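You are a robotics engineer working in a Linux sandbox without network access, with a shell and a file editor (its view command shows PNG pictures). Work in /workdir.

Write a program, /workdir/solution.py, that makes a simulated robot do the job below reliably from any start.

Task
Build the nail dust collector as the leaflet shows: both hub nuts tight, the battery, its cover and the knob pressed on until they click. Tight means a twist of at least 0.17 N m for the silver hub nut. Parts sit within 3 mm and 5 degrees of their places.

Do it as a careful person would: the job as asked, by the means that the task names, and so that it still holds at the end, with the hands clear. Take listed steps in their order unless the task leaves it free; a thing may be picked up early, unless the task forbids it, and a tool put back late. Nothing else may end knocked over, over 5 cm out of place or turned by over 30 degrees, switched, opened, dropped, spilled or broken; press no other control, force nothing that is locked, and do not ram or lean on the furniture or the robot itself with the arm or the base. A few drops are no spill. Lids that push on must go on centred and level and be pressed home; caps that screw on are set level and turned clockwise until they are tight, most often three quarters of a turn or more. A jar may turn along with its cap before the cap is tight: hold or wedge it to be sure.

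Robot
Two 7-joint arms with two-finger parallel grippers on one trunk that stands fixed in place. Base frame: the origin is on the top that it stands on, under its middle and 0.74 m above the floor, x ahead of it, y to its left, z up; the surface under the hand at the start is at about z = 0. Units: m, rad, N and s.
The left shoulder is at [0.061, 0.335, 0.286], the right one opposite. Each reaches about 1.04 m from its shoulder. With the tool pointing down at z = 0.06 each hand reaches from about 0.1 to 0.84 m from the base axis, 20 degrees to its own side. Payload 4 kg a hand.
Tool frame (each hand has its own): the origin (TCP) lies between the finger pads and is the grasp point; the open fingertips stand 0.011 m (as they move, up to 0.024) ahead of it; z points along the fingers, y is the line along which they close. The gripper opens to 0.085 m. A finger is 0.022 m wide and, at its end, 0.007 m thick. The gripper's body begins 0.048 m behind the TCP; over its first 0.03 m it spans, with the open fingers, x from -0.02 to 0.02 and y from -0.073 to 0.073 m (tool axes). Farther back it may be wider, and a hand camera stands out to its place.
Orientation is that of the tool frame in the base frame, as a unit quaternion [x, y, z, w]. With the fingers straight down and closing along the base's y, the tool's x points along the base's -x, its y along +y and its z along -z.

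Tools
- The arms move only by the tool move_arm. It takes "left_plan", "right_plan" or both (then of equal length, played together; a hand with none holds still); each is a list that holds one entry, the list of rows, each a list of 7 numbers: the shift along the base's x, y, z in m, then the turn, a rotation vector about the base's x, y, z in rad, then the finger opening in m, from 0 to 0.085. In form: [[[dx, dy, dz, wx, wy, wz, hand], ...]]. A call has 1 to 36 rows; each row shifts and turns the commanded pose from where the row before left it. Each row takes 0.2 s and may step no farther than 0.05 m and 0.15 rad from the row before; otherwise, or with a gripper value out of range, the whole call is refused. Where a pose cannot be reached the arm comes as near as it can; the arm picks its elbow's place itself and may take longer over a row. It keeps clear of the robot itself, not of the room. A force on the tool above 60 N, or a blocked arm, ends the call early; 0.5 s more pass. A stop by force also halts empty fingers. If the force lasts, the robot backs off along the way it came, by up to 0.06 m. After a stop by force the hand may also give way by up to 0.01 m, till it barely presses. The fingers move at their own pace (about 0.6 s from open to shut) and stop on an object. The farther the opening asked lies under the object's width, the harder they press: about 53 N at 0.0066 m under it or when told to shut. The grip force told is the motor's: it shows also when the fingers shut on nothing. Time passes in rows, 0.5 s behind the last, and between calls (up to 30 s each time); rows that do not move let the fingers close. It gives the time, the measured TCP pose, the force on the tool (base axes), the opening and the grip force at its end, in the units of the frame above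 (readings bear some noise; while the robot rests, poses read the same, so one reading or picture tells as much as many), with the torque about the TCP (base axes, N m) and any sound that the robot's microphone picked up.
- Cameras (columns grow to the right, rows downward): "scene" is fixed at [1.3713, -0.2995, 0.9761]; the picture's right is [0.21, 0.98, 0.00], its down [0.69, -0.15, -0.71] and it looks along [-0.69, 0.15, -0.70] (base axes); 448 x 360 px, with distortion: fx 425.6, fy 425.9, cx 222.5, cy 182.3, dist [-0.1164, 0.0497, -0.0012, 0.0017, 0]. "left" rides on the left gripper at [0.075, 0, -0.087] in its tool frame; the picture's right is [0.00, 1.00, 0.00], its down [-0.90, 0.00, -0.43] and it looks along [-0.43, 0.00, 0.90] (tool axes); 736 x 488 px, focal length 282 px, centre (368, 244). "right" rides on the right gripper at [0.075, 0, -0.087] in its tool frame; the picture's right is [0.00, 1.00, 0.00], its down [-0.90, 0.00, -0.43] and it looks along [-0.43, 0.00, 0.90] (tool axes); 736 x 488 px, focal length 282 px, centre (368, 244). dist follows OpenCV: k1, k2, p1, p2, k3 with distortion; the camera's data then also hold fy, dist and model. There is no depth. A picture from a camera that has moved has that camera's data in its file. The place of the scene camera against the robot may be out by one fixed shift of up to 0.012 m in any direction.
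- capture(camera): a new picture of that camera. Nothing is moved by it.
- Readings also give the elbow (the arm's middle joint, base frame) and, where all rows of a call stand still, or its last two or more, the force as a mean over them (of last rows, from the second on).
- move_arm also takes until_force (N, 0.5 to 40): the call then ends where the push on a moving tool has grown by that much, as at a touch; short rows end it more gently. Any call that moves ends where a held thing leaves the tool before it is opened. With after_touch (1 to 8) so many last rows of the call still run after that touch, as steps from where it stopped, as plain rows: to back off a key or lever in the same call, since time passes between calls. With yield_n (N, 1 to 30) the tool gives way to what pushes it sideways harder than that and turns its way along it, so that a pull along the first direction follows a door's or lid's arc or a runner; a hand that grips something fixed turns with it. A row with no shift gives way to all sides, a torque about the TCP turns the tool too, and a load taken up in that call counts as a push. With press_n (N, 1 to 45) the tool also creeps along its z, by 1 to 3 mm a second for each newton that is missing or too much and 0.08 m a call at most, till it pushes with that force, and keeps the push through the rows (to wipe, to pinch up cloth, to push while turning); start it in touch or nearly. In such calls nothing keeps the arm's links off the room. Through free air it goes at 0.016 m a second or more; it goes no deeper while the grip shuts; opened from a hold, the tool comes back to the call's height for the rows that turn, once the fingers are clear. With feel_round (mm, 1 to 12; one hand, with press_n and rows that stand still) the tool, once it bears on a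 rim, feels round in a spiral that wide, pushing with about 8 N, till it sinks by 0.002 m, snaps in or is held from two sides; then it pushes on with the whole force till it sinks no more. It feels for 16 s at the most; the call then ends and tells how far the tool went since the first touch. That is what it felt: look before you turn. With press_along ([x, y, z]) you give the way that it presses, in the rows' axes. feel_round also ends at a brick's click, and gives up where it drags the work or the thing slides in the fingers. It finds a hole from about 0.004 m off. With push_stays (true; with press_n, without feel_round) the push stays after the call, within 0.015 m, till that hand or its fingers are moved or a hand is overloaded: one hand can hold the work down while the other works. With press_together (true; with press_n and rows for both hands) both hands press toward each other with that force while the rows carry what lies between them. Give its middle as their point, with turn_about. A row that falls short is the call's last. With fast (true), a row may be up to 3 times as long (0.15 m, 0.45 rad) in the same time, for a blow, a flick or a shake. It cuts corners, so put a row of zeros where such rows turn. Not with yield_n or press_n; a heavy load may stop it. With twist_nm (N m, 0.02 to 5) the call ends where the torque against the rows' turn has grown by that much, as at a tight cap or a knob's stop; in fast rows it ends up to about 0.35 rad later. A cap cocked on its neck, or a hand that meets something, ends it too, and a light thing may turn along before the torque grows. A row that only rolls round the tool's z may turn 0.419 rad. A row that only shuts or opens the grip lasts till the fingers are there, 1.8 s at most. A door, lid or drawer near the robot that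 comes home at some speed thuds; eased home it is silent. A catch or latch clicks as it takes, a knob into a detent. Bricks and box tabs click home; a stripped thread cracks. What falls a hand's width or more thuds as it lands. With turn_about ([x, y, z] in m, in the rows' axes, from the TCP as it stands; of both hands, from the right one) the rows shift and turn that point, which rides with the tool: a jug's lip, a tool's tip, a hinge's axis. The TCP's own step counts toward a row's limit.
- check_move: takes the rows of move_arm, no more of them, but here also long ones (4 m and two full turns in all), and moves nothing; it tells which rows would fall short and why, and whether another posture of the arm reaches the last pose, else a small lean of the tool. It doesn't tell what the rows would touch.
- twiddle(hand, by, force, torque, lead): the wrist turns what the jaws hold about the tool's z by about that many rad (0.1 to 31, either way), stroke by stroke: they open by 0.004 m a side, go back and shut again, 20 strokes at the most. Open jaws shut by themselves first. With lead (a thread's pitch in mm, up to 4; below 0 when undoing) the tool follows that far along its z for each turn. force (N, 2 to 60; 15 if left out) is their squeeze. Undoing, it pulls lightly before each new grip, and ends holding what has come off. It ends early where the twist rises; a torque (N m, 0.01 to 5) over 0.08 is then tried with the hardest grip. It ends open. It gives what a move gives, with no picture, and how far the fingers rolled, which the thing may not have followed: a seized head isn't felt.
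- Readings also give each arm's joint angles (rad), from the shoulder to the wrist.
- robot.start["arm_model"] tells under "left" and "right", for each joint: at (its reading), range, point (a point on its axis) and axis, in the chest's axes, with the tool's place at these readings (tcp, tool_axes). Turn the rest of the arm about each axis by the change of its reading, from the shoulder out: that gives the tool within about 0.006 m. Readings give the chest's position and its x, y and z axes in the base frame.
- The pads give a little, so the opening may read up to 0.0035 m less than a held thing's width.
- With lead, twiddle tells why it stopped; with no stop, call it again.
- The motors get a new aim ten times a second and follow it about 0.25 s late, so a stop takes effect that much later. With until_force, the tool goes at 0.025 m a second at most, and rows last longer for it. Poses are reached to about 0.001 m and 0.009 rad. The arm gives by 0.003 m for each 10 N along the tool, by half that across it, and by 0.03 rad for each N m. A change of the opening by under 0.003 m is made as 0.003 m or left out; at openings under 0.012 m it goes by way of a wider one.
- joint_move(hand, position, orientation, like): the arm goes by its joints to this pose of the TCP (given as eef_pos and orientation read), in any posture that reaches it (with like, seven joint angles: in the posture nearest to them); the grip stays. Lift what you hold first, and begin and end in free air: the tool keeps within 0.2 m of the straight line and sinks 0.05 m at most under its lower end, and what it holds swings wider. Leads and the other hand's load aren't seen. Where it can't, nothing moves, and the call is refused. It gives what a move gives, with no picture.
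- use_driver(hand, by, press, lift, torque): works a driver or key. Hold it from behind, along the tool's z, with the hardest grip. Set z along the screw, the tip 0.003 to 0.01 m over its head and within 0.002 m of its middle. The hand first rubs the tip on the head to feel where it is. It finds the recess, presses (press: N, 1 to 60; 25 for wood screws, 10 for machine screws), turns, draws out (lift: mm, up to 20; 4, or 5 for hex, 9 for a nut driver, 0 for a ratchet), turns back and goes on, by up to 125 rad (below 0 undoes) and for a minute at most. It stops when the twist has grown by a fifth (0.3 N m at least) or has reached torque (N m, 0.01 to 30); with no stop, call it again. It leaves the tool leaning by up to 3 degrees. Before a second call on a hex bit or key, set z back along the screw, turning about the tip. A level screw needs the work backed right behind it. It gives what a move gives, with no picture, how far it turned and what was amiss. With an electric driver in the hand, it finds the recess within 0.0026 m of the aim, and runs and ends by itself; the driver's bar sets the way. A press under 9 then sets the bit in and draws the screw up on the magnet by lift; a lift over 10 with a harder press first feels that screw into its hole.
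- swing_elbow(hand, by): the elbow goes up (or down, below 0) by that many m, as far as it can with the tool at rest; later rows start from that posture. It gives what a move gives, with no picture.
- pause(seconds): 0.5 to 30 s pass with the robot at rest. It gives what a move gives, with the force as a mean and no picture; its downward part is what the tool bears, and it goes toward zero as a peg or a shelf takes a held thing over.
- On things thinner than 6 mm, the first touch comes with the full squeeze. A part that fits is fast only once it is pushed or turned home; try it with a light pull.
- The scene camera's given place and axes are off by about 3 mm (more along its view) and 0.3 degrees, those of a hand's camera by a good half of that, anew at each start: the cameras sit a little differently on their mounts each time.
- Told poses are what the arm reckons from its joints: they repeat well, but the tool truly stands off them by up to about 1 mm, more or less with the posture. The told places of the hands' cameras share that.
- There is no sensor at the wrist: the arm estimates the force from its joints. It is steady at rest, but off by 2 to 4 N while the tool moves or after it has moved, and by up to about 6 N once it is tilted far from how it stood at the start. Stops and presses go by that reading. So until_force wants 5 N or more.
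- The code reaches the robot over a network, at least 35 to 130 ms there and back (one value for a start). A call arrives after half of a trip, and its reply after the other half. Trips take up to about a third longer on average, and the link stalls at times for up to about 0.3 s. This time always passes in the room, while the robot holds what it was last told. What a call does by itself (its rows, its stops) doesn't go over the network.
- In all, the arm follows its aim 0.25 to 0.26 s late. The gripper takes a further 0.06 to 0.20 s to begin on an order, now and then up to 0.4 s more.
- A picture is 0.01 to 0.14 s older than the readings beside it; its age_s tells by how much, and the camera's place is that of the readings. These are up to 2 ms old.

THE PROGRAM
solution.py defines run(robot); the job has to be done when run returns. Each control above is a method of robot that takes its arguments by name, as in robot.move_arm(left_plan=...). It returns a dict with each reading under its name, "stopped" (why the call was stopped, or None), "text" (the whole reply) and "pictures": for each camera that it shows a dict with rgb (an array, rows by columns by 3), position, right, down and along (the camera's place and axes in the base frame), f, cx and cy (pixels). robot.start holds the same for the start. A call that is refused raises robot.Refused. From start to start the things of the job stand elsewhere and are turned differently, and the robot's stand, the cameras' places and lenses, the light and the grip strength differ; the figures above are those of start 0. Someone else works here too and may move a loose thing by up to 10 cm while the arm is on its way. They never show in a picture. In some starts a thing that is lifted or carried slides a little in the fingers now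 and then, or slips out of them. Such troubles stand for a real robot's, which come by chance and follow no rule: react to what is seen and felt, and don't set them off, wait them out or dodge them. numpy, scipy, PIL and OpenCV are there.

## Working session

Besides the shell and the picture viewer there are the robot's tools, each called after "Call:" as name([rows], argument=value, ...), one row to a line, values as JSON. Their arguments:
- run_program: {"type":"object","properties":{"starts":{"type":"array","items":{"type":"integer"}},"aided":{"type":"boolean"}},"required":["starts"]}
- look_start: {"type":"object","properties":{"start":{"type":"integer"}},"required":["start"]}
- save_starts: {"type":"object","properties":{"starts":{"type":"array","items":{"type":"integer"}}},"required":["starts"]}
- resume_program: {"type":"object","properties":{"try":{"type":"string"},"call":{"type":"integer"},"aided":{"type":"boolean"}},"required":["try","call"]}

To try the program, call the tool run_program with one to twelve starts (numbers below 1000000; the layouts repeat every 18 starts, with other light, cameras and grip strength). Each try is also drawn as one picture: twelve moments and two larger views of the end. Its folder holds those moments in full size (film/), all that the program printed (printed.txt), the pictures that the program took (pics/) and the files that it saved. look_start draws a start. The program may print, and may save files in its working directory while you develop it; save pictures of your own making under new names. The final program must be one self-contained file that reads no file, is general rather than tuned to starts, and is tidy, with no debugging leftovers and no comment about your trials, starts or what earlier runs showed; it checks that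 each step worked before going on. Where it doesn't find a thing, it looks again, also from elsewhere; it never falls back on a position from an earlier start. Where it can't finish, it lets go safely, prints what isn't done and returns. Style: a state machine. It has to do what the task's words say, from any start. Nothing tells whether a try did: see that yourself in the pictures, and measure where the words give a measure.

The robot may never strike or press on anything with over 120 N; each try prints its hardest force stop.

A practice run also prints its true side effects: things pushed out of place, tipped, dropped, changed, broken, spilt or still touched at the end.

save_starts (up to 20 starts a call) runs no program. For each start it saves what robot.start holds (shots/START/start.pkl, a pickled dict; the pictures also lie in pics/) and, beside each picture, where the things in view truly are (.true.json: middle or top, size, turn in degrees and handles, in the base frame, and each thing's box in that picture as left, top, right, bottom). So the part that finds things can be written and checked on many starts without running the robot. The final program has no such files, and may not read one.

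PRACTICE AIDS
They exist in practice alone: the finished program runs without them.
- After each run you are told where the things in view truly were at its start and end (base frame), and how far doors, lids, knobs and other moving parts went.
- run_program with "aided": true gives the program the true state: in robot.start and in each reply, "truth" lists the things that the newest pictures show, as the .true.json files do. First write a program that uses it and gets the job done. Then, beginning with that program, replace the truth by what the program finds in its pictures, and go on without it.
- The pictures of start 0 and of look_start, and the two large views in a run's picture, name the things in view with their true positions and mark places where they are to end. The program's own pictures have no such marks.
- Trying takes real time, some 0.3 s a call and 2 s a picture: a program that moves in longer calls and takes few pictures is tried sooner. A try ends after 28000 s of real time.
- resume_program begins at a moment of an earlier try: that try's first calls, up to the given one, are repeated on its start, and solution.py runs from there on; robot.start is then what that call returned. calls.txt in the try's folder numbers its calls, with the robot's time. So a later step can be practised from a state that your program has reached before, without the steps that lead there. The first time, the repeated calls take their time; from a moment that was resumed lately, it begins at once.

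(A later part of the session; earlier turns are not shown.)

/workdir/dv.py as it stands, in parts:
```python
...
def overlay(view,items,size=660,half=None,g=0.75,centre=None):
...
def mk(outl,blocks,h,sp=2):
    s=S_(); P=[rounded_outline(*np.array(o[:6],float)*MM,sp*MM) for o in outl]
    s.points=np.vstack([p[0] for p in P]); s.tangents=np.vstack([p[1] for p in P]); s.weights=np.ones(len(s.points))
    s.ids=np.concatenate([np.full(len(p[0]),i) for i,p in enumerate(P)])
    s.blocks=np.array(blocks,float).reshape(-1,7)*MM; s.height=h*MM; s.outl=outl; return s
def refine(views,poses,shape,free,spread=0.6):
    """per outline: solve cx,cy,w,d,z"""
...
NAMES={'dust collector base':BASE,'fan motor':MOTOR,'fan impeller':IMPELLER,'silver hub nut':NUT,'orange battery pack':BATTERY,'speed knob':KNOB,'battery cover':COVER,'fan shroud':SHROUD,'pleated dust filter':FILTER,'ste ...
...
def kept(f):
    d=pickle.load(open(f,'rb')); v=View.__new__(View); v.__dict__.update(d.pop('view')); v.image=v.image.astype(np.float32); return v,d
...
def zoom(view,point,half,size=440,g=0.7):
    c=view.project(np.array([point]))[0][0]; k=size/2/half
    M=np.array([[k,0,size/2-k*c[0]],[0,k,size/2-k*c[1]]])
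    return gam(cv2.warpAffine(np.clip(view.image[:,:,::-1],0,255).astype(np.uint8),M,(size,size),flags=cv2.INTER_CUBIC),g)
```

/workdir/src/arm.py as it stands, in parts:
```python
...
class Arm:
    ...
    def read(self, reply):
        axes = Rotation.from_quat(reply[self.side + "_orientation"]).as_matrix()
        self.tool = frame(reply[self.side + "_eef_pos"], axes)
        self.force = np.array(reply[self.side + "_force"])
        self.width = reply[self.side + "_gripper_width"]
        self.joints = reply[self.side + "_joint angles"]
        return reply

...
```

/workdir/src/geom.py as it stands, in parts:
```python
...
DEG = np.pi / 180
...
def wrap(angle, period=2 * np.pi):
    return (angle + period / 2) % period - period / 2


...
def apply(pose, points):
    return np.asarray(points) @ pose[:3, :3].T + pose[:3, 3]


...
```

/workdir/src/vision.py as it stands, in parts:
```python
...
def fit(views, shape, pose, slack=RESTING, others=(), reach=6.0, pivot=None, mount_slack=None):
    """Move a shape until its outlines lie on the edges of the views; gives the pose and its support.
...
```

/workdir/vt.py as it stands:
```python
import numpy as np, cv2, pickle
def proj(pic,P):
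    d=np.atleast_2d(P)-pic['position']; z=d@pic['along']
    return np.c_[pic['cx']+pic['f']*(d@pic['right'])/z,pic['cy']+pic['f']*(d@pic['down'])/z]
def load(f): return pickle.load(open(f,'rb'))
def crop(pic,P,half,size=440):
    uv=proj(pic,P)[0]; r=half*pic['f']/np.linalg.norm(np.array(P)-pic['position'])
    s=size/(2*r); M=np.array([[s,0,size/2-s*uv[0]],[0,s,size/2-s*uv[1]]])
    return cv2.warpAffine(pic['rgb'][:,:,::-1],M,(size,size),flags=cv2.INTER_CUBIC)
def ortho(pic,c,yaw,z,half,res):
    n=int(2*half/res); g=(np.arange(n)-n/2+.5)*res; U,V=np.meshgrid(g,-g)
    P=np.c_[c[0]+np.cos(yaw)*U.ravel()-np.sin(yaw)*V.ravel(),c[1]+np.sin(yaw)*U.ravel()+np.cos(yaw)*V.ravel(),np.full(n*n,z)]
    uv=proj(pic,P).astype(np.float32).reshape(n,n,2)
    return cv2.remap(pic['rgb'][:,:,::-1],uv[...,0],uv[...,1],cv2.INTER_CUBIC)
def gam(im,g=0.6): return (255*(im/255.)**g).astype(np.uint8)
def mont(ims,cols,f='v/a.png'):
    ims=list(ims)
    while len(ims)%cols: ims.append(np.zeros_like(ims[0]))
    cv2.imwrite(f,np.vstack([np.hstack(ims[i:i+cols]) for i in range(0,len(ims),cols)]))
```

View /workdir/start0/pics/000_scene.png

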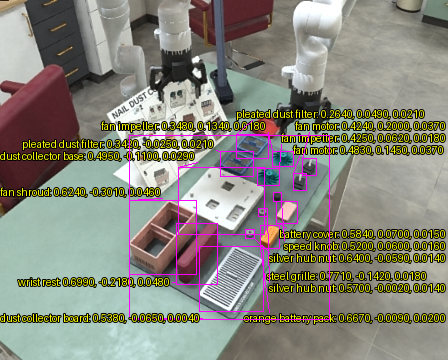

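```bash
cd /workdir; cat > /tmp/a.py <<'E'
exec(open('dv.py').read())
ims=[]
for i in range(4):
    v,d=kept(f'runs/008_start0/cal_{i}.pkl'); ims.append(gam(v.image[:,:,::-1].astype(np.uint8),0.8))
mont(ims,2)
E
python /tmp/a.py; cat runs/010_start0/printed.txt | cut -c1-200 | head -150; sed -n 1,60p runs/010_start0/log.txt
```

```text
TW0.25 230 t 624.0 38 p [43.88  5.04 83.8 ] F [0.6 2.2 1.2] tz -0.03 w 0.0367 0.0 ['fingers rolled: 1.833', 'strokes: 3', 'stopped: the twist at the wrist rose to the torque asked for']
TW0.25 237 t 644.2 61 p [44.61  6.16 83.7 ] F [1.1 0.4 2.1] tz -0.1 w 0.0373 0.0 ['fingers rolled: 0.035', 'strokes: 2', 'stopped: the twist at the wrist rose to the torque asked for']
TW0.35 243 t 661.9 84 p [44.52  5.1  84.1 ] F [-0.2  0.6  1. ] tz -0.06 w 0.036 0.0 ['fingers rolled: 0.052', 'strokes: 2', 'stopped: the twist at the wrist rose to the torque asked for']
base [-0.08 -0.04 -0.   -0.1   0.  ] 0.72
TW0.3 253 t 687.2 119 p [-44.85   5.11  83.1 ] F [0.1 0.5 1.3] tz 0.0 w 0.0376 0.1 ['fingers rolled: 2.059', 'strokes: 3', 'stopped: the twist at the wrist rose to the torque asked for']
grip 260 t 697.8 127 p [-44.07   5.02  84.3 ] F [-0.2  0.6  2. ] tz 0.02 w 0.0248 52.8 []
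   0 0.36 0.02 []
   1 0.336 0.0 []
   2 0.315 0.2 []
   3 0.291 0.21 []
   4 0.265 0.23 []
   5 0.237 0.19 []
   6 0.208 0.16 []
   7 0.184 0.09 []
   8 0.162 0.05 []
   9 0.134 -0.01 []
   10 0.104 -0.07 []
   11 0.082 -0.04 []
   12 0.058 0.01 []
   13 0.034 0.09 []
   14 0.012 0.13 []
   15 -0.008 0.2 []
   16 -0.032 0.28 []
   17 -0.058 0.3 []
   18 -0.078 0.34 []
   19 -0.102 0.32 []
   20 -0.128 0.35 []
   21 -0.154 0.39 []
   22 -0.178 0.39 []
   23 -0.2 0.39 []
base [0.59 0.3  0.   0.03 0.  ] 0.68
== 6 battery call 289 cost 2.0 0.064
seen [667.15  -8.42   8.   136.53   0.  ] [ 0.15  0.58 -0.   -0.47  0.  ] 0.94
grip None 0.0641 51.7 [1.3 0.6 1.3] [-0.08 -0.41 -0.73 -0.14  0.11]
lifted [-0.5  2.6 -0.6] 0.0641
base [-0.54  0.16 -0.    0.06 -0.  ] 0.89
held [-0.27 -0.06  0.   -0.19  0.  ] 0.88
settled [0.09 0.34 0.4 ]
down ["stopped in row 8 (right hand): the force on the tool changed by as much as was asked; the commanded pose now lies on the row's line, as far along as t"] z 21.0 [-1.  -0.2  2.1] [-0.01 -0.16]
   z 21.0 [-0.7 -0.2  2. ]
open [-0.2  0.1  1.7]
touch 22.0 [-1.7  0.2  1.6] ["stopped in row 4 (right hand): the force on the tool changed by as much as was asked; the commanded pose now lies on the row's line, as far along as t"]
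   press 22.0 [-1.7  0.2  3.6] []
   press 22.0 [-3.  -0.5  6.7] []
   press 21.9 [-3.6 -0.8  8.3] []
   press 21.6 [-4.5 -1.2 11.2] []
   press 21.2 [-5.1 -1.3 13.1] []
   press 18.3 [-3.8 -1.1 11.3] []
   press 18.3 [-4.8 -1.7 14.3] []
   press 18.3 [-5.3 -1.9 15.9] []
   press 18.1 [-6.2 -2.5 18.8] []
   press 17.8 [-6.9 -2.8 20.3] []
   press 17.8 [-6.8 -1.9 21.7] []
   press 17.6 [-8.3 -3.9 25.5] []
   press 17.3 [-7.9 -2.8 26.2] []
   press 17.3 [-8.6 -3.  28.5] []
touch again 17.1 [-0.8  0.3  4.4] ["stopped in row 9 (right hand): the force on the tool changed by as much as was asked; the commanded pose now lies on the row's line, as far along as t"]
== 7 knob call 349 cost 0.0 0.023
seen [520.36  60.33   8.   -57.     0.  ] [0.36 0.33 0.   0.   0.  ] 0.86
grip None 0.0239 51.3 [-0.6  1.   5.7] [ 0.68 -0.24 -0.26 -0.35  0.23]
lifted [-1.2  0.9 -1.1] 0.0239
base [-0.43  0.09 -0.   -0.01  0.  ] 0.94
held [ 0.17  0.3  -0.    9.35 -0.  ] 0.89
settled [-0.06  0.04 -0.6 ]
down ["stopped in row 11 (right hand): the force on the tool changed by as much as was asked; the commanded pose now lies on the row's line, as far along as "] z 27.5 [-0.7  1.9  3. ] [0.14 0.04]
   z 27.5 [-0.6  2.   2.7]
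open [-0.6  1.6  2. ]
touch 26.9 [-0.9  0.4  3.9] ["stopped in row 8 (right hand): the force on the tool changed by as much as was asked; the commanded pose now lies on the row's line, as far along as t"]
   press 26.9 [-0.9  0.4  5.3] []
   press 26.8 [-1.5  0.6  8.4] []
   press 26.7 [-1.5 -0.7 10.2] []
   press 26.6 [-2.4 -1.6 13.8] []
   press 26.6 [-2.4 -1.  15.1] []
   press 26.5 [-3.9 -2.9 18.9] []
   press 26.5 [-4.  -2.2 20.3] []
   press 26.4 [-5.  -2.9 23.7] []
   press 26.4 [-5.6 -3.3 25.5] []
   press 26.4 [-6.  -3.6 27.3] []
   press 25.8 [-6.7 -4.4 29.9] ['heard: snap']
   press 25.8 [-7.8 -5.9 33. ] []
   press 25.8 [-8.4 -6.4 34.9] []
   press 25.8 [-9.2 -7.1 38.4] []
touch again 26.1 [-0.1  1.9  4. ] ["stopped in row 7 (right hand): the force on the tool changed by as much as was asked; the commanded pose now lies on the row's line, as far along as t"]
== 8 battery cover call 408 cost 2.0 0.07200000000000001
seen [583.82  70.37   8.   136.09   0.  ] [-0.18  0.37 -0.   -0.91  0.  ] 0.79
grip None 0.0716 41.4 [-1.9  0.7 -0.1] [-0.63  0.45  0.04  0.04  0.36]
lifted [-0.4 -0.2 -0.9] 0.0716
base [ 0.73  0.47  0.   -0.14  0.  ] 0.95
held [-0.52 -0.24 -0.    0.14 -0.  ] 0.9
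settled [-0.59 -0.12 -0.19]
down ["stopped in row 11 (right hand): the force on the tool changed by as much as was asked; the commanded pose now lies on the row's line, as far along as "] z 30.4 [0.7 1.  3.7] [-0.39 -0.12]
   z 30.3 [0.7 1.  3.9]
open [0.7 1.  2.9]
touch 28.8 [0.8 0.1 2.7] ["stopped in row 8 (right hand): the force on the tool changed by as much as was asked; the commanded pose now lies on the row's line, as far along as t"]
   press 28.7 [ 0.  -0.6  5.1] []
   press 28.6 [-0.5 -0.7  6.9] []
   press 28.6 [-0.9 -1.1  8.4] []
   press 28.5 [-2.  -1.7 11.7] []
   press 28.5 [-2.7 -2.  13.3] []
   press 28.4 [-3.8 -2.5 16.6] []
   press 28.5 [-4.4 -2.9 18.3] []
   press 28.5 [-4.  -3.5 21. ] []
   press 28.4 [-4.1 -2.5 22.3] []
   press 28.3 [-4.9 -3.  25.4] []
   press 28.3 [-5.2 -3.4 26.9] []
   press 28.1 [-5.7 -3.6 28.4] []
   press 27.5 [-5.9 -4.7 31.6] []
   press 27.4 [-6.6 -4.9 33.6] []
touch again 28.0 [-0.7  0.7  3.7] ["stopped in row 8 (right hand): the force on the tool changed by as much as was asked; the commanded pose now lies on the row's line, as far along as t"]
== 9 shroud call 466 cost 0.0 0.004
seen [ 623.68 -300.49    8.    136.37    0.  ] [-0.32  0.51  0.   -0.63  0.  ] 0.89
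grip None 0.004 49.6 [-0.1  0.7  1.1] [ 0.08 -0.19  0.06 -0.15  0.41]
lifted [-0.2  0.6 -0.9] 0.004
base [ 0.2  -0.43 -0.    0.14  0.  ] 0.94
held [ 0.11  0.29  0.   -0.17  0.  ] 0.85
settled [ 0.22  0.12 -0.1 ]
down ["stopped in row 8 (right hand): the force on the tool changed by as much as was asked; the commanded pose now lies on the row's line, as far along as t"] z 26.1 [0.3 1.8 1.9] [ 0.62 -0.18]
   z 26.1 [-0.4  1.2  1.9]
open [-0.5  1.2  3. ]
== 10 filter call 499 cost 0.0 0.004
seen [342.42 -24.83   8.   136.27   0.  ] [ 0.42  0.17  0.   -0.73  0.  ] 0.91
grip None 0.004 48.1 [0.1 0.6 1.4] [ 0.01 -0.17 -0.54 -0.14  0.11]
lifted [-0.7  1.5  0.5] 0.004
base [ 0.18 -0.19 -0.   -0.17 -0.  ] 0.96
held [-0.05  0.12  0.   -0.13 -0.  ] 0.89
settled [-0.27  0.06 -0.29]
down ["stopped in row 20 (right hand): the force on the tool changed by as much as was asked; the commanded pose now lies on the row's line, as far along as "] z 73.8 [-1.4  2.   2.2] [-0.07  0.66]
   z 73.8 [-1.2  2.   2. ]
open [-1.3  2.1  1.7]
== 11 filter call 526 cost 0.0 0.004
seen [263.78  49.7    8.   136.28   0.  ] [-0.22  0.7   0.   -0.72  0.  ] 0.94
grip None 0.004 48.8 [-0.7  2.4  1.8] [-0.42  0.15 -0.04  0.49  0.41]
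lifted [-0.9  1.8 -0.8] 0.004
base [-0.3  -0.09 -0.    0.05  0.  ] 0.95
held [-0.03  0.22  0.   -0.88 -0.  ] 0.87
settled [ 0.45  0.62 -0.2 ]
down ["stopped in row 19 (right hand): the force on the tool changed by as much as was asked; the commanded pose now lies on the row's line, as far along as "] z 73.9 [-0.1 -0.2  3.9] [0.25 0.32]
   z 73.9 [-0.1 -0.3  3.7]
open [-0.1 -0.1  2.9]
== 12 grille call 561 cost 1.0 0.004
seen [ 770.62 -142.09    8.    136.22    0.  ] [-0.38 -0.09  0.   -0.78  0.  ] 0.88
grip None 0.0059 51.9 [-1.3  1.5  1.8] [-0.02  0.14 -0.04  0.08  0.14]
lifted [ 0.6  1.8 -0.7] 0.0059
base [ 0.12  0.3  -0.    0.08  0.  ] 0.97
held [ 1.68 -0.55 -0.   -0.43  0.  ] 0.71
settled [ 0.46 -0.79 -0.2 ]
down ["stopped in row 6 (right hand): the force on the tool changed by as much as was asked; the commanded pose now lies on the row's line, as far along as t"] z 97.5 [0.1 2.  1.9] [ 0.36 -0.29]
   z 97.5 [-0.3  1.8  2.3]
open [0.  1.9 1.7]
== 13 wrist rest call 591 cost 0.0 0.034
--- 221 move_arm {'right_plan': (11, [0.0021, 0.0005, -0.0271, -0.0178, 0.0292, 1.4641], 0.036)}
time_s: 598.0
right_eef_pos: [0.46, -0.0832, 0.1298]
right_orientation: [0.962, 0.272, -0.001, -0.001]
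right_force: [-0.2, 1.2, 1.5]
right_ft_torque: [-0.28, -0.16, -0.02]
right_gripper_width: 0.0364
right_gripper_force: 0.1
right_joint angles: [0.494, 0.576, -0.084, 1.686, 0.056, 0.883, -0.049]
right_elbow: [0.2639, -0.2259, 0.6391]
right joints allow a turn about the tool's z of: [4.014, -4.014]
--- 222 move_arm {'right_plan': (1, [-0.0002, -0.0, -0.0181, -0.0014, -0.0025, 0.0018], 0.036)}
time_s: 598.7
right_eef_pos: [0.4597, -0.0836, 0.1116]
right_orientation: [0.963, 0.271, -0.001, -0.001]
right_force: [-1.6, 0.8, 2.3]
right_ft_torque: [-0.14, -0.25, -0.02]
right_gripper_width: 0.0364
right_gripper_force: 0.0
right_joint angles: [0.494, 0.604, -0.08, 1.709, 0.058, 0.833, -0.052]
right_elbow: [0.2718, -0.222, 0.632]
right joints allow a turn about the tool's z of: [4.014, -4.014]
--- 223 move_arm {'right_plan': (2, [0.0, 0.0, 0.0, 0.0, 0.0, 0.0], 0.036)}
time_s: 599.7
right_eef_pos: [0.4596, -0.0833, 0.112]
right_orientation: [0.963, 0.271, 0.0, -0.001]
right_force: [-1.8, 0.8, 2.1]
right_mean force: [-1.71, 0.88, 2.05]
right_ft_torque: [-0.14, -0.27, 0.0]
right_gripper_width: 0.0364
right_gripper_force: 0.1
right_joint angles: [0.496, 0.602, -0.08, 1.709, 0.058, 0.833, -0.052]
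right_elbow: [0.2717, -0.222, 0.633]
right joints allow a turn about the tool's z of: [4.014, -4.014]
--- 224 move_arm {'right_plan': (3, [0.0002, 0.0001, -0.0203, -0.0019, -0.0005, 0.0043], 0.036)}
time_s: 600.9
right_eef_pos: [0.4594, -0.0836, 0.0914]
right_orientation: [0.962, 0.275, -0.002, 0.002]
right_force: [-1.4, 1.9, 3.0]
right_ft_torque: [-0.31, -0.34, 0.15]
right_gripper_width: 0.0364
right_gripper_force: 0.2
right_joint angles: [0.503, 0.641, -0.075, 1.723, 0.07, 0.787, -0.056]
right_elbow: [0.2821, -0.214, 0.6242]
right joints allow a turn about the tool's z of: [4.014, -4.014]
--- 225 move_arm {'right_plan': (4, [0.0004, 0.0004, 0.0003, 0.0049, -0.0028, -0.004], 0.036)}
time_s: 602.2
right_eef_pos: [0.4606, -0.0832, 0.0914]
right_orientation: [0.963, 0.271, -0.001, -0.002]
right_force: [-0.7, 1.8, 2.1]
right_mean force: [-0.94, 1.85, 2.05]
right_ft_torque: [-0.31, -0.22, 0.02]
right_gripper_width: 0.0364
right_gripper_force: 0.1
right_joint angles: [0.497, 0.639, -0.079, 1.726, 0.063, 0.78, -0.056]
right_elbow: [0.2828, -0.2149, 0.624]
right joints allow a turn about the tool's z of: [4.014, -4.014]
--- 226 move_arm {'right_plan': (4, [-0.0006, -0.0, 0.0002, -0.0023, -0.0021, 0.003], 0.036)}
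time_s: 603.6
right_eef_pos: [0.4593, -0.0827, 0.0912]
```

View /workdir/v/a.png

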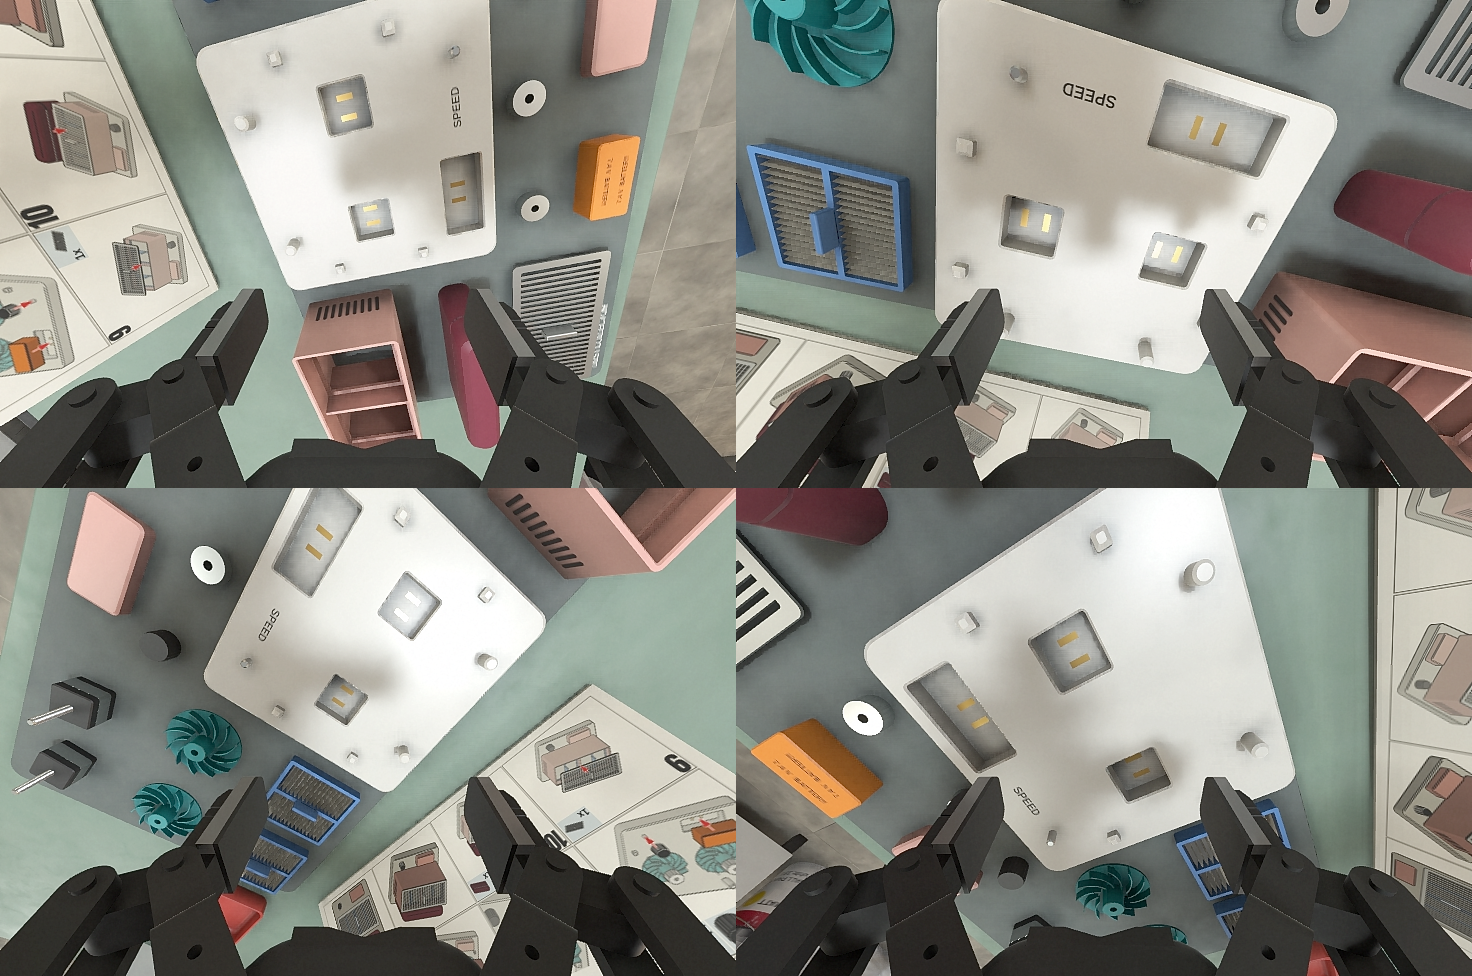

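```bash
cd /workdir; cat > /tmp/a.py <<'E'
exec(open('dv.py').read())
import collections
D=collections.defaultdict(list)
for s in range(18):
    T={}
    for c in ('scene','left','right'):
        for t in json.load(open(f'shots/{s}/pics/000_{c}.true.json'))['things']:
            T[t['name'],tuple(t['centre'])]=t
    b=[t for t in T.values() if t['name']=='dust collector base'][0]
    print(s,b['centre'],b['yaw'],sorted(set(t['name'] for t in T.values() if t['name'] not in NAMES)))
    for t in T.values(): D[t['name']].append(int(round(wrap((t['yaw']-b['yaw'])*DEG)/DEG)))
for k,v in D.items():
    if k in NAMES: print(k,v)
print(json.dumps(json.load(open('shots/0/pics/000_scene.true.json')))[:1500])
E
python /tmp/a.py; ls runs/010_start0; tail -20 runs/010_start0/printed.txt | cut -c1-250
```

```text
0 [0.495, -0.11, 0.029] 137.0 ['dust collector board']
1 [0.512, -0.12, 0.029] 2.0 ['dust collector leaflet']
2 [0.57, 0.118, 0.029] 180.0 ['dust collector leaflet']
3 [0.57, 0.118, 0.029] 180.0 ['dust collector leaflet']
4 [0.486, -0.107, 0.029] 135.0 ['dust collector leaflet']
5 [0.487, -0.116, 0.029] 134.0 ['dust collector leaflet']
6 [0.567, 0.112, 0.029] -180.0 ['dust collector board']
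7 [0.487, -0.115, 0.029] 136.0 ['dust collector leaflet']
8 [0.501, -0.109, 0.029] 135.0 ['dust collector leaflet']
9 [0.383, -0.075, 0.029] 136.0 ['dust collector leaflet']
10 [0.485, -0.121, 0.029] 136.0 ['dust collector leaflet']
11 [0.487, -0.107, 0.029] 135.0 ['dust collector leaflet']
12 [0.498, -0.12, 0.029] 135.0 ['dust collector leaflet']
13 [0.575, 0.118, 0.029] -178.0 ['dust collector leaflet']
14 [0.515, -0.117, 0.029] 1.0 ['dust collector leaflet']
15 [0.503, -0.114, 0.029] 136.0 ['dust collector leaflet']
16 [0.497, -0.115, 0.029] 136.0 ['dust collector leaflet']
17 [0.57, 0.118, 0.029] 180.0 ['dust collector leaflet']
dust collector base [0, 0, 0, 0, 0, 0, 0, 0, 0, 0, 0, 0, 0, 0, 0, 0, 0, 0]
fan motor [6, -9, 6, 60, 6, 46, 6, -26, 6, 28, 6, -9, 6, 117, 6, -97, 6, 10, 6, -9, 6, -9, 6, -54, 6, -9, 6, 132, 6, 125, 6, -135, 6, -9, 6, -9]
fan impeller [0, 20, 0, 150, 0, 20, 0, 20, 0, -5, 0, -98, 0, -74, 0, -178, 0, 20, 0, 147, 0, -180, 0, 67, 0, -116, 0, -4, 0, 86, 0, 20, 0, 172, 0, 96]
pleated dust filter [0, 0, 0, 0, 0, 0, 0, 0, 0, 0, 0, 0, 0, 0, 0, 0, 0, 0, 0, 0, 0, 0, 0, 0, 0, 0, 0, 0, 0, 0, 0, 0, 0, 0, 0, 0]
fan shroud [0, 0, 0, 0, 0, 0, 0, 0, 0, 0, 0, 0, 0, 0, 0, 0, 0, 0]
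steel grille [0, 0, 0, 0, 0, 0, 0, 0, 0, 0, 0, 0, 0, 0, 0, 0, 0, 0]
wrist rest [0, 0, 0, 0, 0, 0, 0, 0, 0, 0, 0, 0, 0, 0, 0, 0, 0, 0]
silver hub nut [0, -18, 0, 0, -19, 0, -105, 0, 0, 0, 0, 0, 0, 165, 0, 0, 0, -57, 0, 0, -121, -141, 0, 0, 0, 0, 0, 0, 0, 0, 0, 12, 0, 0, 0, 0]
orange battery pack [0, 0, 0, 0, 0, 0, 0, 0, 0, 0, 0, 0, 0, 0, 0, 0, 0, 0]
battery cover [0, 0, 0, 0, 0, 0, 0, 0, 0, 0, 0, 0, 0, 0, 0, 0, 0, 0]
speed knob [166, 0, 0, 6, 0, 0, -46, -154, 0, 0, -31, 0, 0, 0, 0, -162, -71, 0]
{"time_s": 0.0, "things": [{"name": "dust collector base", "centre": [0.495, -0.11, 0.029], "size": [0.2, 0.196, 0.042], "yaw": 137.0, "tilt": 0, "foot_top_z": [0.008, 0.05], "box": [178, 167, 264, 234]}, {"name": "fan motor", "centre": [0.483, 0.145, 0.037], "size": [0.032, 0.032, 0.057], "yaw": 143.0, "tilt": 0, "foot_top_z": [0.008, 0.065], "box": [293, 173, 306, 190]}, {"name": "fan impeller", "centre": [0.425, 0.062, 0.018], "size": [0.072, 0.068, 0.02], "yaw": 137.0, "tilt": 0, "foot_top_z": [0.008, 0.028], "box": [257, 168, 279, 185]}, {"name": "pleated dust filter", "centre": [0.342, -0.025, 0.021], "size": [0.083, 0.083, 0.025], "yaw": 137.0, "tilt": 0, "foot_top_z": [0.008, 0.033], "box": [220, 151, 253, 176]}, {"name": "fan motor", "centre": [0.424, 0.2, 0.037], "size": [0.032, 0.032, 0.057], "yaw": 128.0, "tilt": 0, "foot_top_z": [0.008, 0.065], "box": [302, 158, 316, 175]}, {"name": "fan impeller", "centre": [0.348, 0.134, 0.018], "size": [0.072, 0.068, 0.02], "yaw": 157.0, "tilt": 0, "foot_top_z": [0.008, 0.028], "box": [272, 151, 293, 166]}, {"name": "pleated dust filter", "centre": [0.264, 0.049, 0.021], "size": [0.083, 0.083, 0.025], "yaw": 137.0, "tilt": 0, "foot_top_z": [0.008, 0.033], "box": [236, 134, 268, 158]}, {"name": "fan shroud", "centre": [0.624, -0.301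, 0.046], "size": [0.182, 0.093, 0.075], "yaw": 137.0, "tilt": 0, "foot_top_z": [0.008, 0.083], "box": [129, 200, 196, 274]}, {"name": "steel grille", "centre": [0.771, -0.142, 0.018], "size": [0.182
after_10.pkl
after_11.pkl
after_12.pkl
after_13.pkl
after_6.pkl
after_7.pkl
after_8.pkl
after_9.pkl
calls.txt
down_10.pkl
down_11.pkl
down_12.pkl
down_13.pkl
down_6.pkl
down_7.pkl
down_8.pkl
down_9.pkl
end.pkl
film
film.png
held_10.pkl
held_11.pkl
held_12.pkl
held_13.pkl
held_6.pkl
held_7.pkl
held_8.pkl
held_9.pkl
log.txt
nut_False.pkl
nut_True.pkl
over_10.pkl
over_11.pkl
over_12.pkl
over_13.pkl
over_6.pkl
over_7.pkl
over_8.pkl
over_9.pkl
pick_10.pkl
pick_11.pkl
pick_12.pkl
pick_13.pkl
pick_6.pkl
pick_7.pkl
pick_8.pkl
pick_9.pkl
pics
printed.txt
solution.py
state_10.pkl
state_11.pkl
state_12.pkl
state_13.pkl
state_6.pkl
state_7.pkl
state_8.pkl
state_9.pkl
down ["stopped in row 6 (right hand): the force on the tool changed by as much as was asked; the commanded pose now lies on the row's line, as far along as t"] z 97.5 [0.1 2.  1.9] [ 0.36 -0.29]
   z 97.5 [-0.3  1.8  2.3]
open [0.  1.9 1.7]
== 13 wrist rest call 591 cost 0.0 0.034
seen [ 699.02 -218.27    8.    136.36    0.  ] [ 0.02 -0.27 -0.   -0.64  0.  ] 0.77
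grip None 0.034 51.5 [-0.6  0.7  1.4] [ 0.16 -0.24 -0.46 -0.06  0.26]
lifted [ 0.   1.1 -2.2] 0.034
base [ 0.87 -0.17 -0.   -0.17 -0.  ] 1.0
held [-0.04  0.13 -0.    0.   -0.  ] 0.59
settled [-0.12 -0.18 -0.2 ]
down [] z 37.5 [0.2 0.1 2.5] [0.08 0.22]
   z 37.8 [ 0.2 -0.2  2.5]
open [ 0.1 -0.4  3.5]
touch 25.6 [0.5 1.3 2.8] ["stopped in row 14 (right hand): the force on the tool changed by as much as was asked; the commanded pose now lies on the row's line, as far along as "]
   press 25.5 [0.3 1.1 5.3] []
   press 25.5 [-1.2  0.6  9.5] []
   press 25.5 [-1.7  0.2 11.5] []
   press 25.4 [-2.8  0.  15.4] []
touch again 25.6 [-1.   0.   2.8] ["stopped in row 14 (right hand): the force on the tool changed by as much as was asked; the commanded pose now lies on the row's line, as far along as "]
end call 644 721
```

```bash
cd /workdir; cat > /tmp/a.py <<'E'
exec(open('dv.py').read())
ims=[]
for k in (0,1):
    v,d=kept(f'runs/008_start0/pick_{k}.pkl'); ims.append(zoom(v,apply(d['pose'],[0,0,.025]),70,g=0.5))
    v,d=kept(f'runs/008_start0/held_{k}.pkl'); ims.append(zoom(v,apply(v.tool@d['held'],[0,0,.025]),90,g=0.5))
v,d=kept('runs/010_start0/pick_13.pkl'); ims.append(zoom(v,apply(d['pose'],[0,0,.06]),150,g=0.5))
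ims.append(zoom(v,apply(d['pose'],[0.06,0,.07]),70,g=0.5)); ims.append(zoom(v,apply(d['pose'],[-0.06,0,.07]),70,g=0.5))
v,d=kept('runs/010_start0/over_13.pkl'); ims.append(zoom(v,apply(v.tool@d['held'],[0,0,.08]),200,g=0.5))
mont(ims,4)
E
python /tmp/a.py
```

```text
(no output)
```

View /workdir/v/a.png

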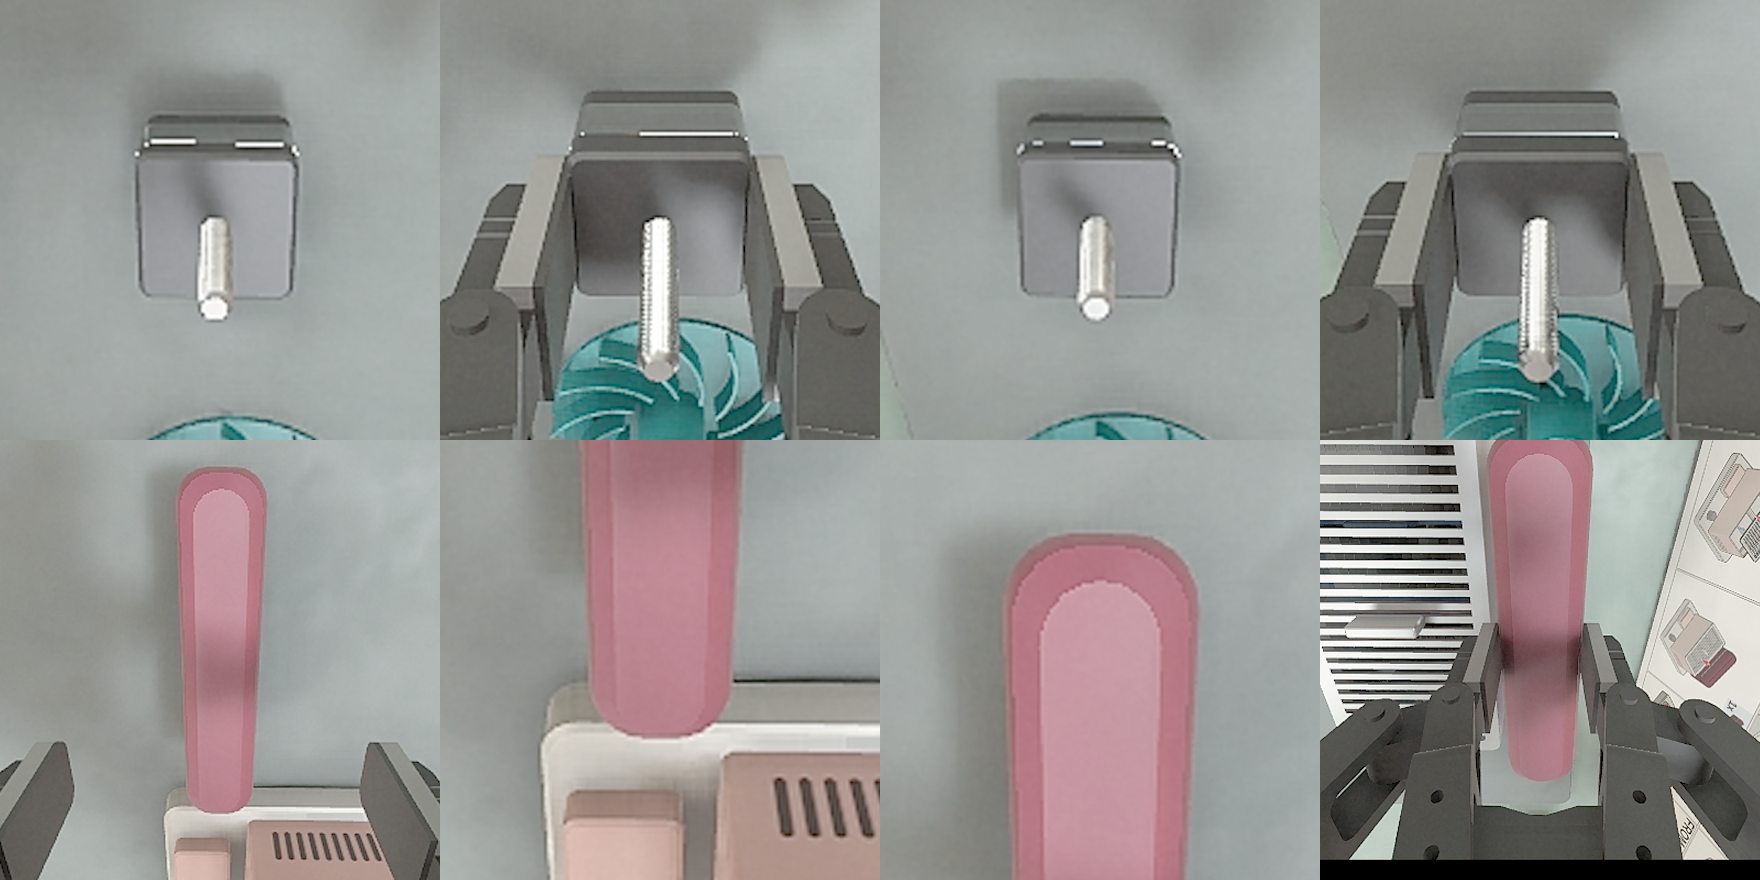

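```bash
cd /workdir; cat > /tmp/a.py <<'E'
exec(open('dv.py').read())
V=[];Ps=[]
v,d=kept('runs/010_start0/pick_13.pkl'); V.append(v); Ps.append(d['pose']); p0=d['pose']
v,d=kept('runs/010_start0/held_13.pkl'); V.append(v); Ps.append(v.tool@d['held'])
v,d=kept('runs/010_start0/over_13.pkl'); V.append(v); Ps.append(v.tool@d['held'])
for f in ['010_start0/pick_12','010_start0/held_12','010_start0/pick_9','010_start0/held_9','008_start0/cal_0','008_start0/cal_1']:
    v,d=kept(f'runs/{f}.pkl'); V.append(v); Ps.append(p0)
outl=[(0,0,160,34,12,73),(0,0,157,31,11,76),(0,0,146,20,9,80),(0,0,158,33.6,10,0)]
blocks=[(0,0,160,34,12,20,73),(0,0,158,33.6,10,0,20),(0,0,146,20,9,73,80)]
for it in range(4):
    S=mk(outl,blocks,73)
    Ps=[fit([v],S,p,reach=3)[0] for v,p in zip(V,Ps)]
    R=refine(V,Ps,S,['wdz','wdz','wd','wd'])
    outl=[r[0] for r in R]
    print([(np.round(r[0],1).tolist(),round(r[1],2),r[2]) for r in R])
S=mk(outl,blocks,73)
mont([overlay(V[i],[(S,Ps[i])],size=580,g=.6) for i in (0,1,3,4,5,7)],3)
E
python /tmp/a.py
```

```text
[([0.0, 0.0, 160.4, 33.7, 12.0, 72.5], np.float64(0.45), 699), ([0.0, 0.0, 156.5, 30.8, 11.0, 76.4], np.float64(0.47), 711), ([0.0, 0.0, 145.8, 20.0, 9.0, 80.0], np.float64(0.71), 640), ([0.0, 0.0, 157.9, 34.1, 10.0, 0.0], np.float64(0.72), 349)]
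[([0.0, 0.0, 160.5, 33.6, 12.0, 72.2], np.float64(0.51), 680), ([0.0, 0.0, 156.2, 30.6, 11.0, 76.6], np.float64(0.56), 698), ([0.0, 0.0, 145.7, 20.2, 9.0, 80.0], np.float64(0.71), 639), ([0.0, 0.0, 157.9, 34.3, 10.0, 0.0], np.float64(0.75), 355)]
[([0.0, 0.0, 160.5, 33.6, 12.0, 72.0], np.float64(0.6), 119), ([0.0, 0.0, 156.1, 30.5, 11.0, 76.6], np.float64(0.6), 697), ([0.0, 0.0, 145.7, 20.2, 9.0, 80.0], np.float64(0.72), 640), ([0.0, 0.0, 157.9, 34.4, 10.0, 0.0], np.float64(0.77), 386)]
[([0.0, 0.0, 160.5, 33.5, 12.0, 71.8], np.float64(0.62), 107), ([0.0, 0.0, 155.9, 30.5, 11.0, 76.6], np.float64(0.61), 697), ([0.0, 0.0, 145.6, 20.2, 9.0, 80.0], np.float64(0.72), 640), ([0.0, 0.0, 158.0, 34.5, 10.0, 0.0], np.float64(0.77), 386)]
```

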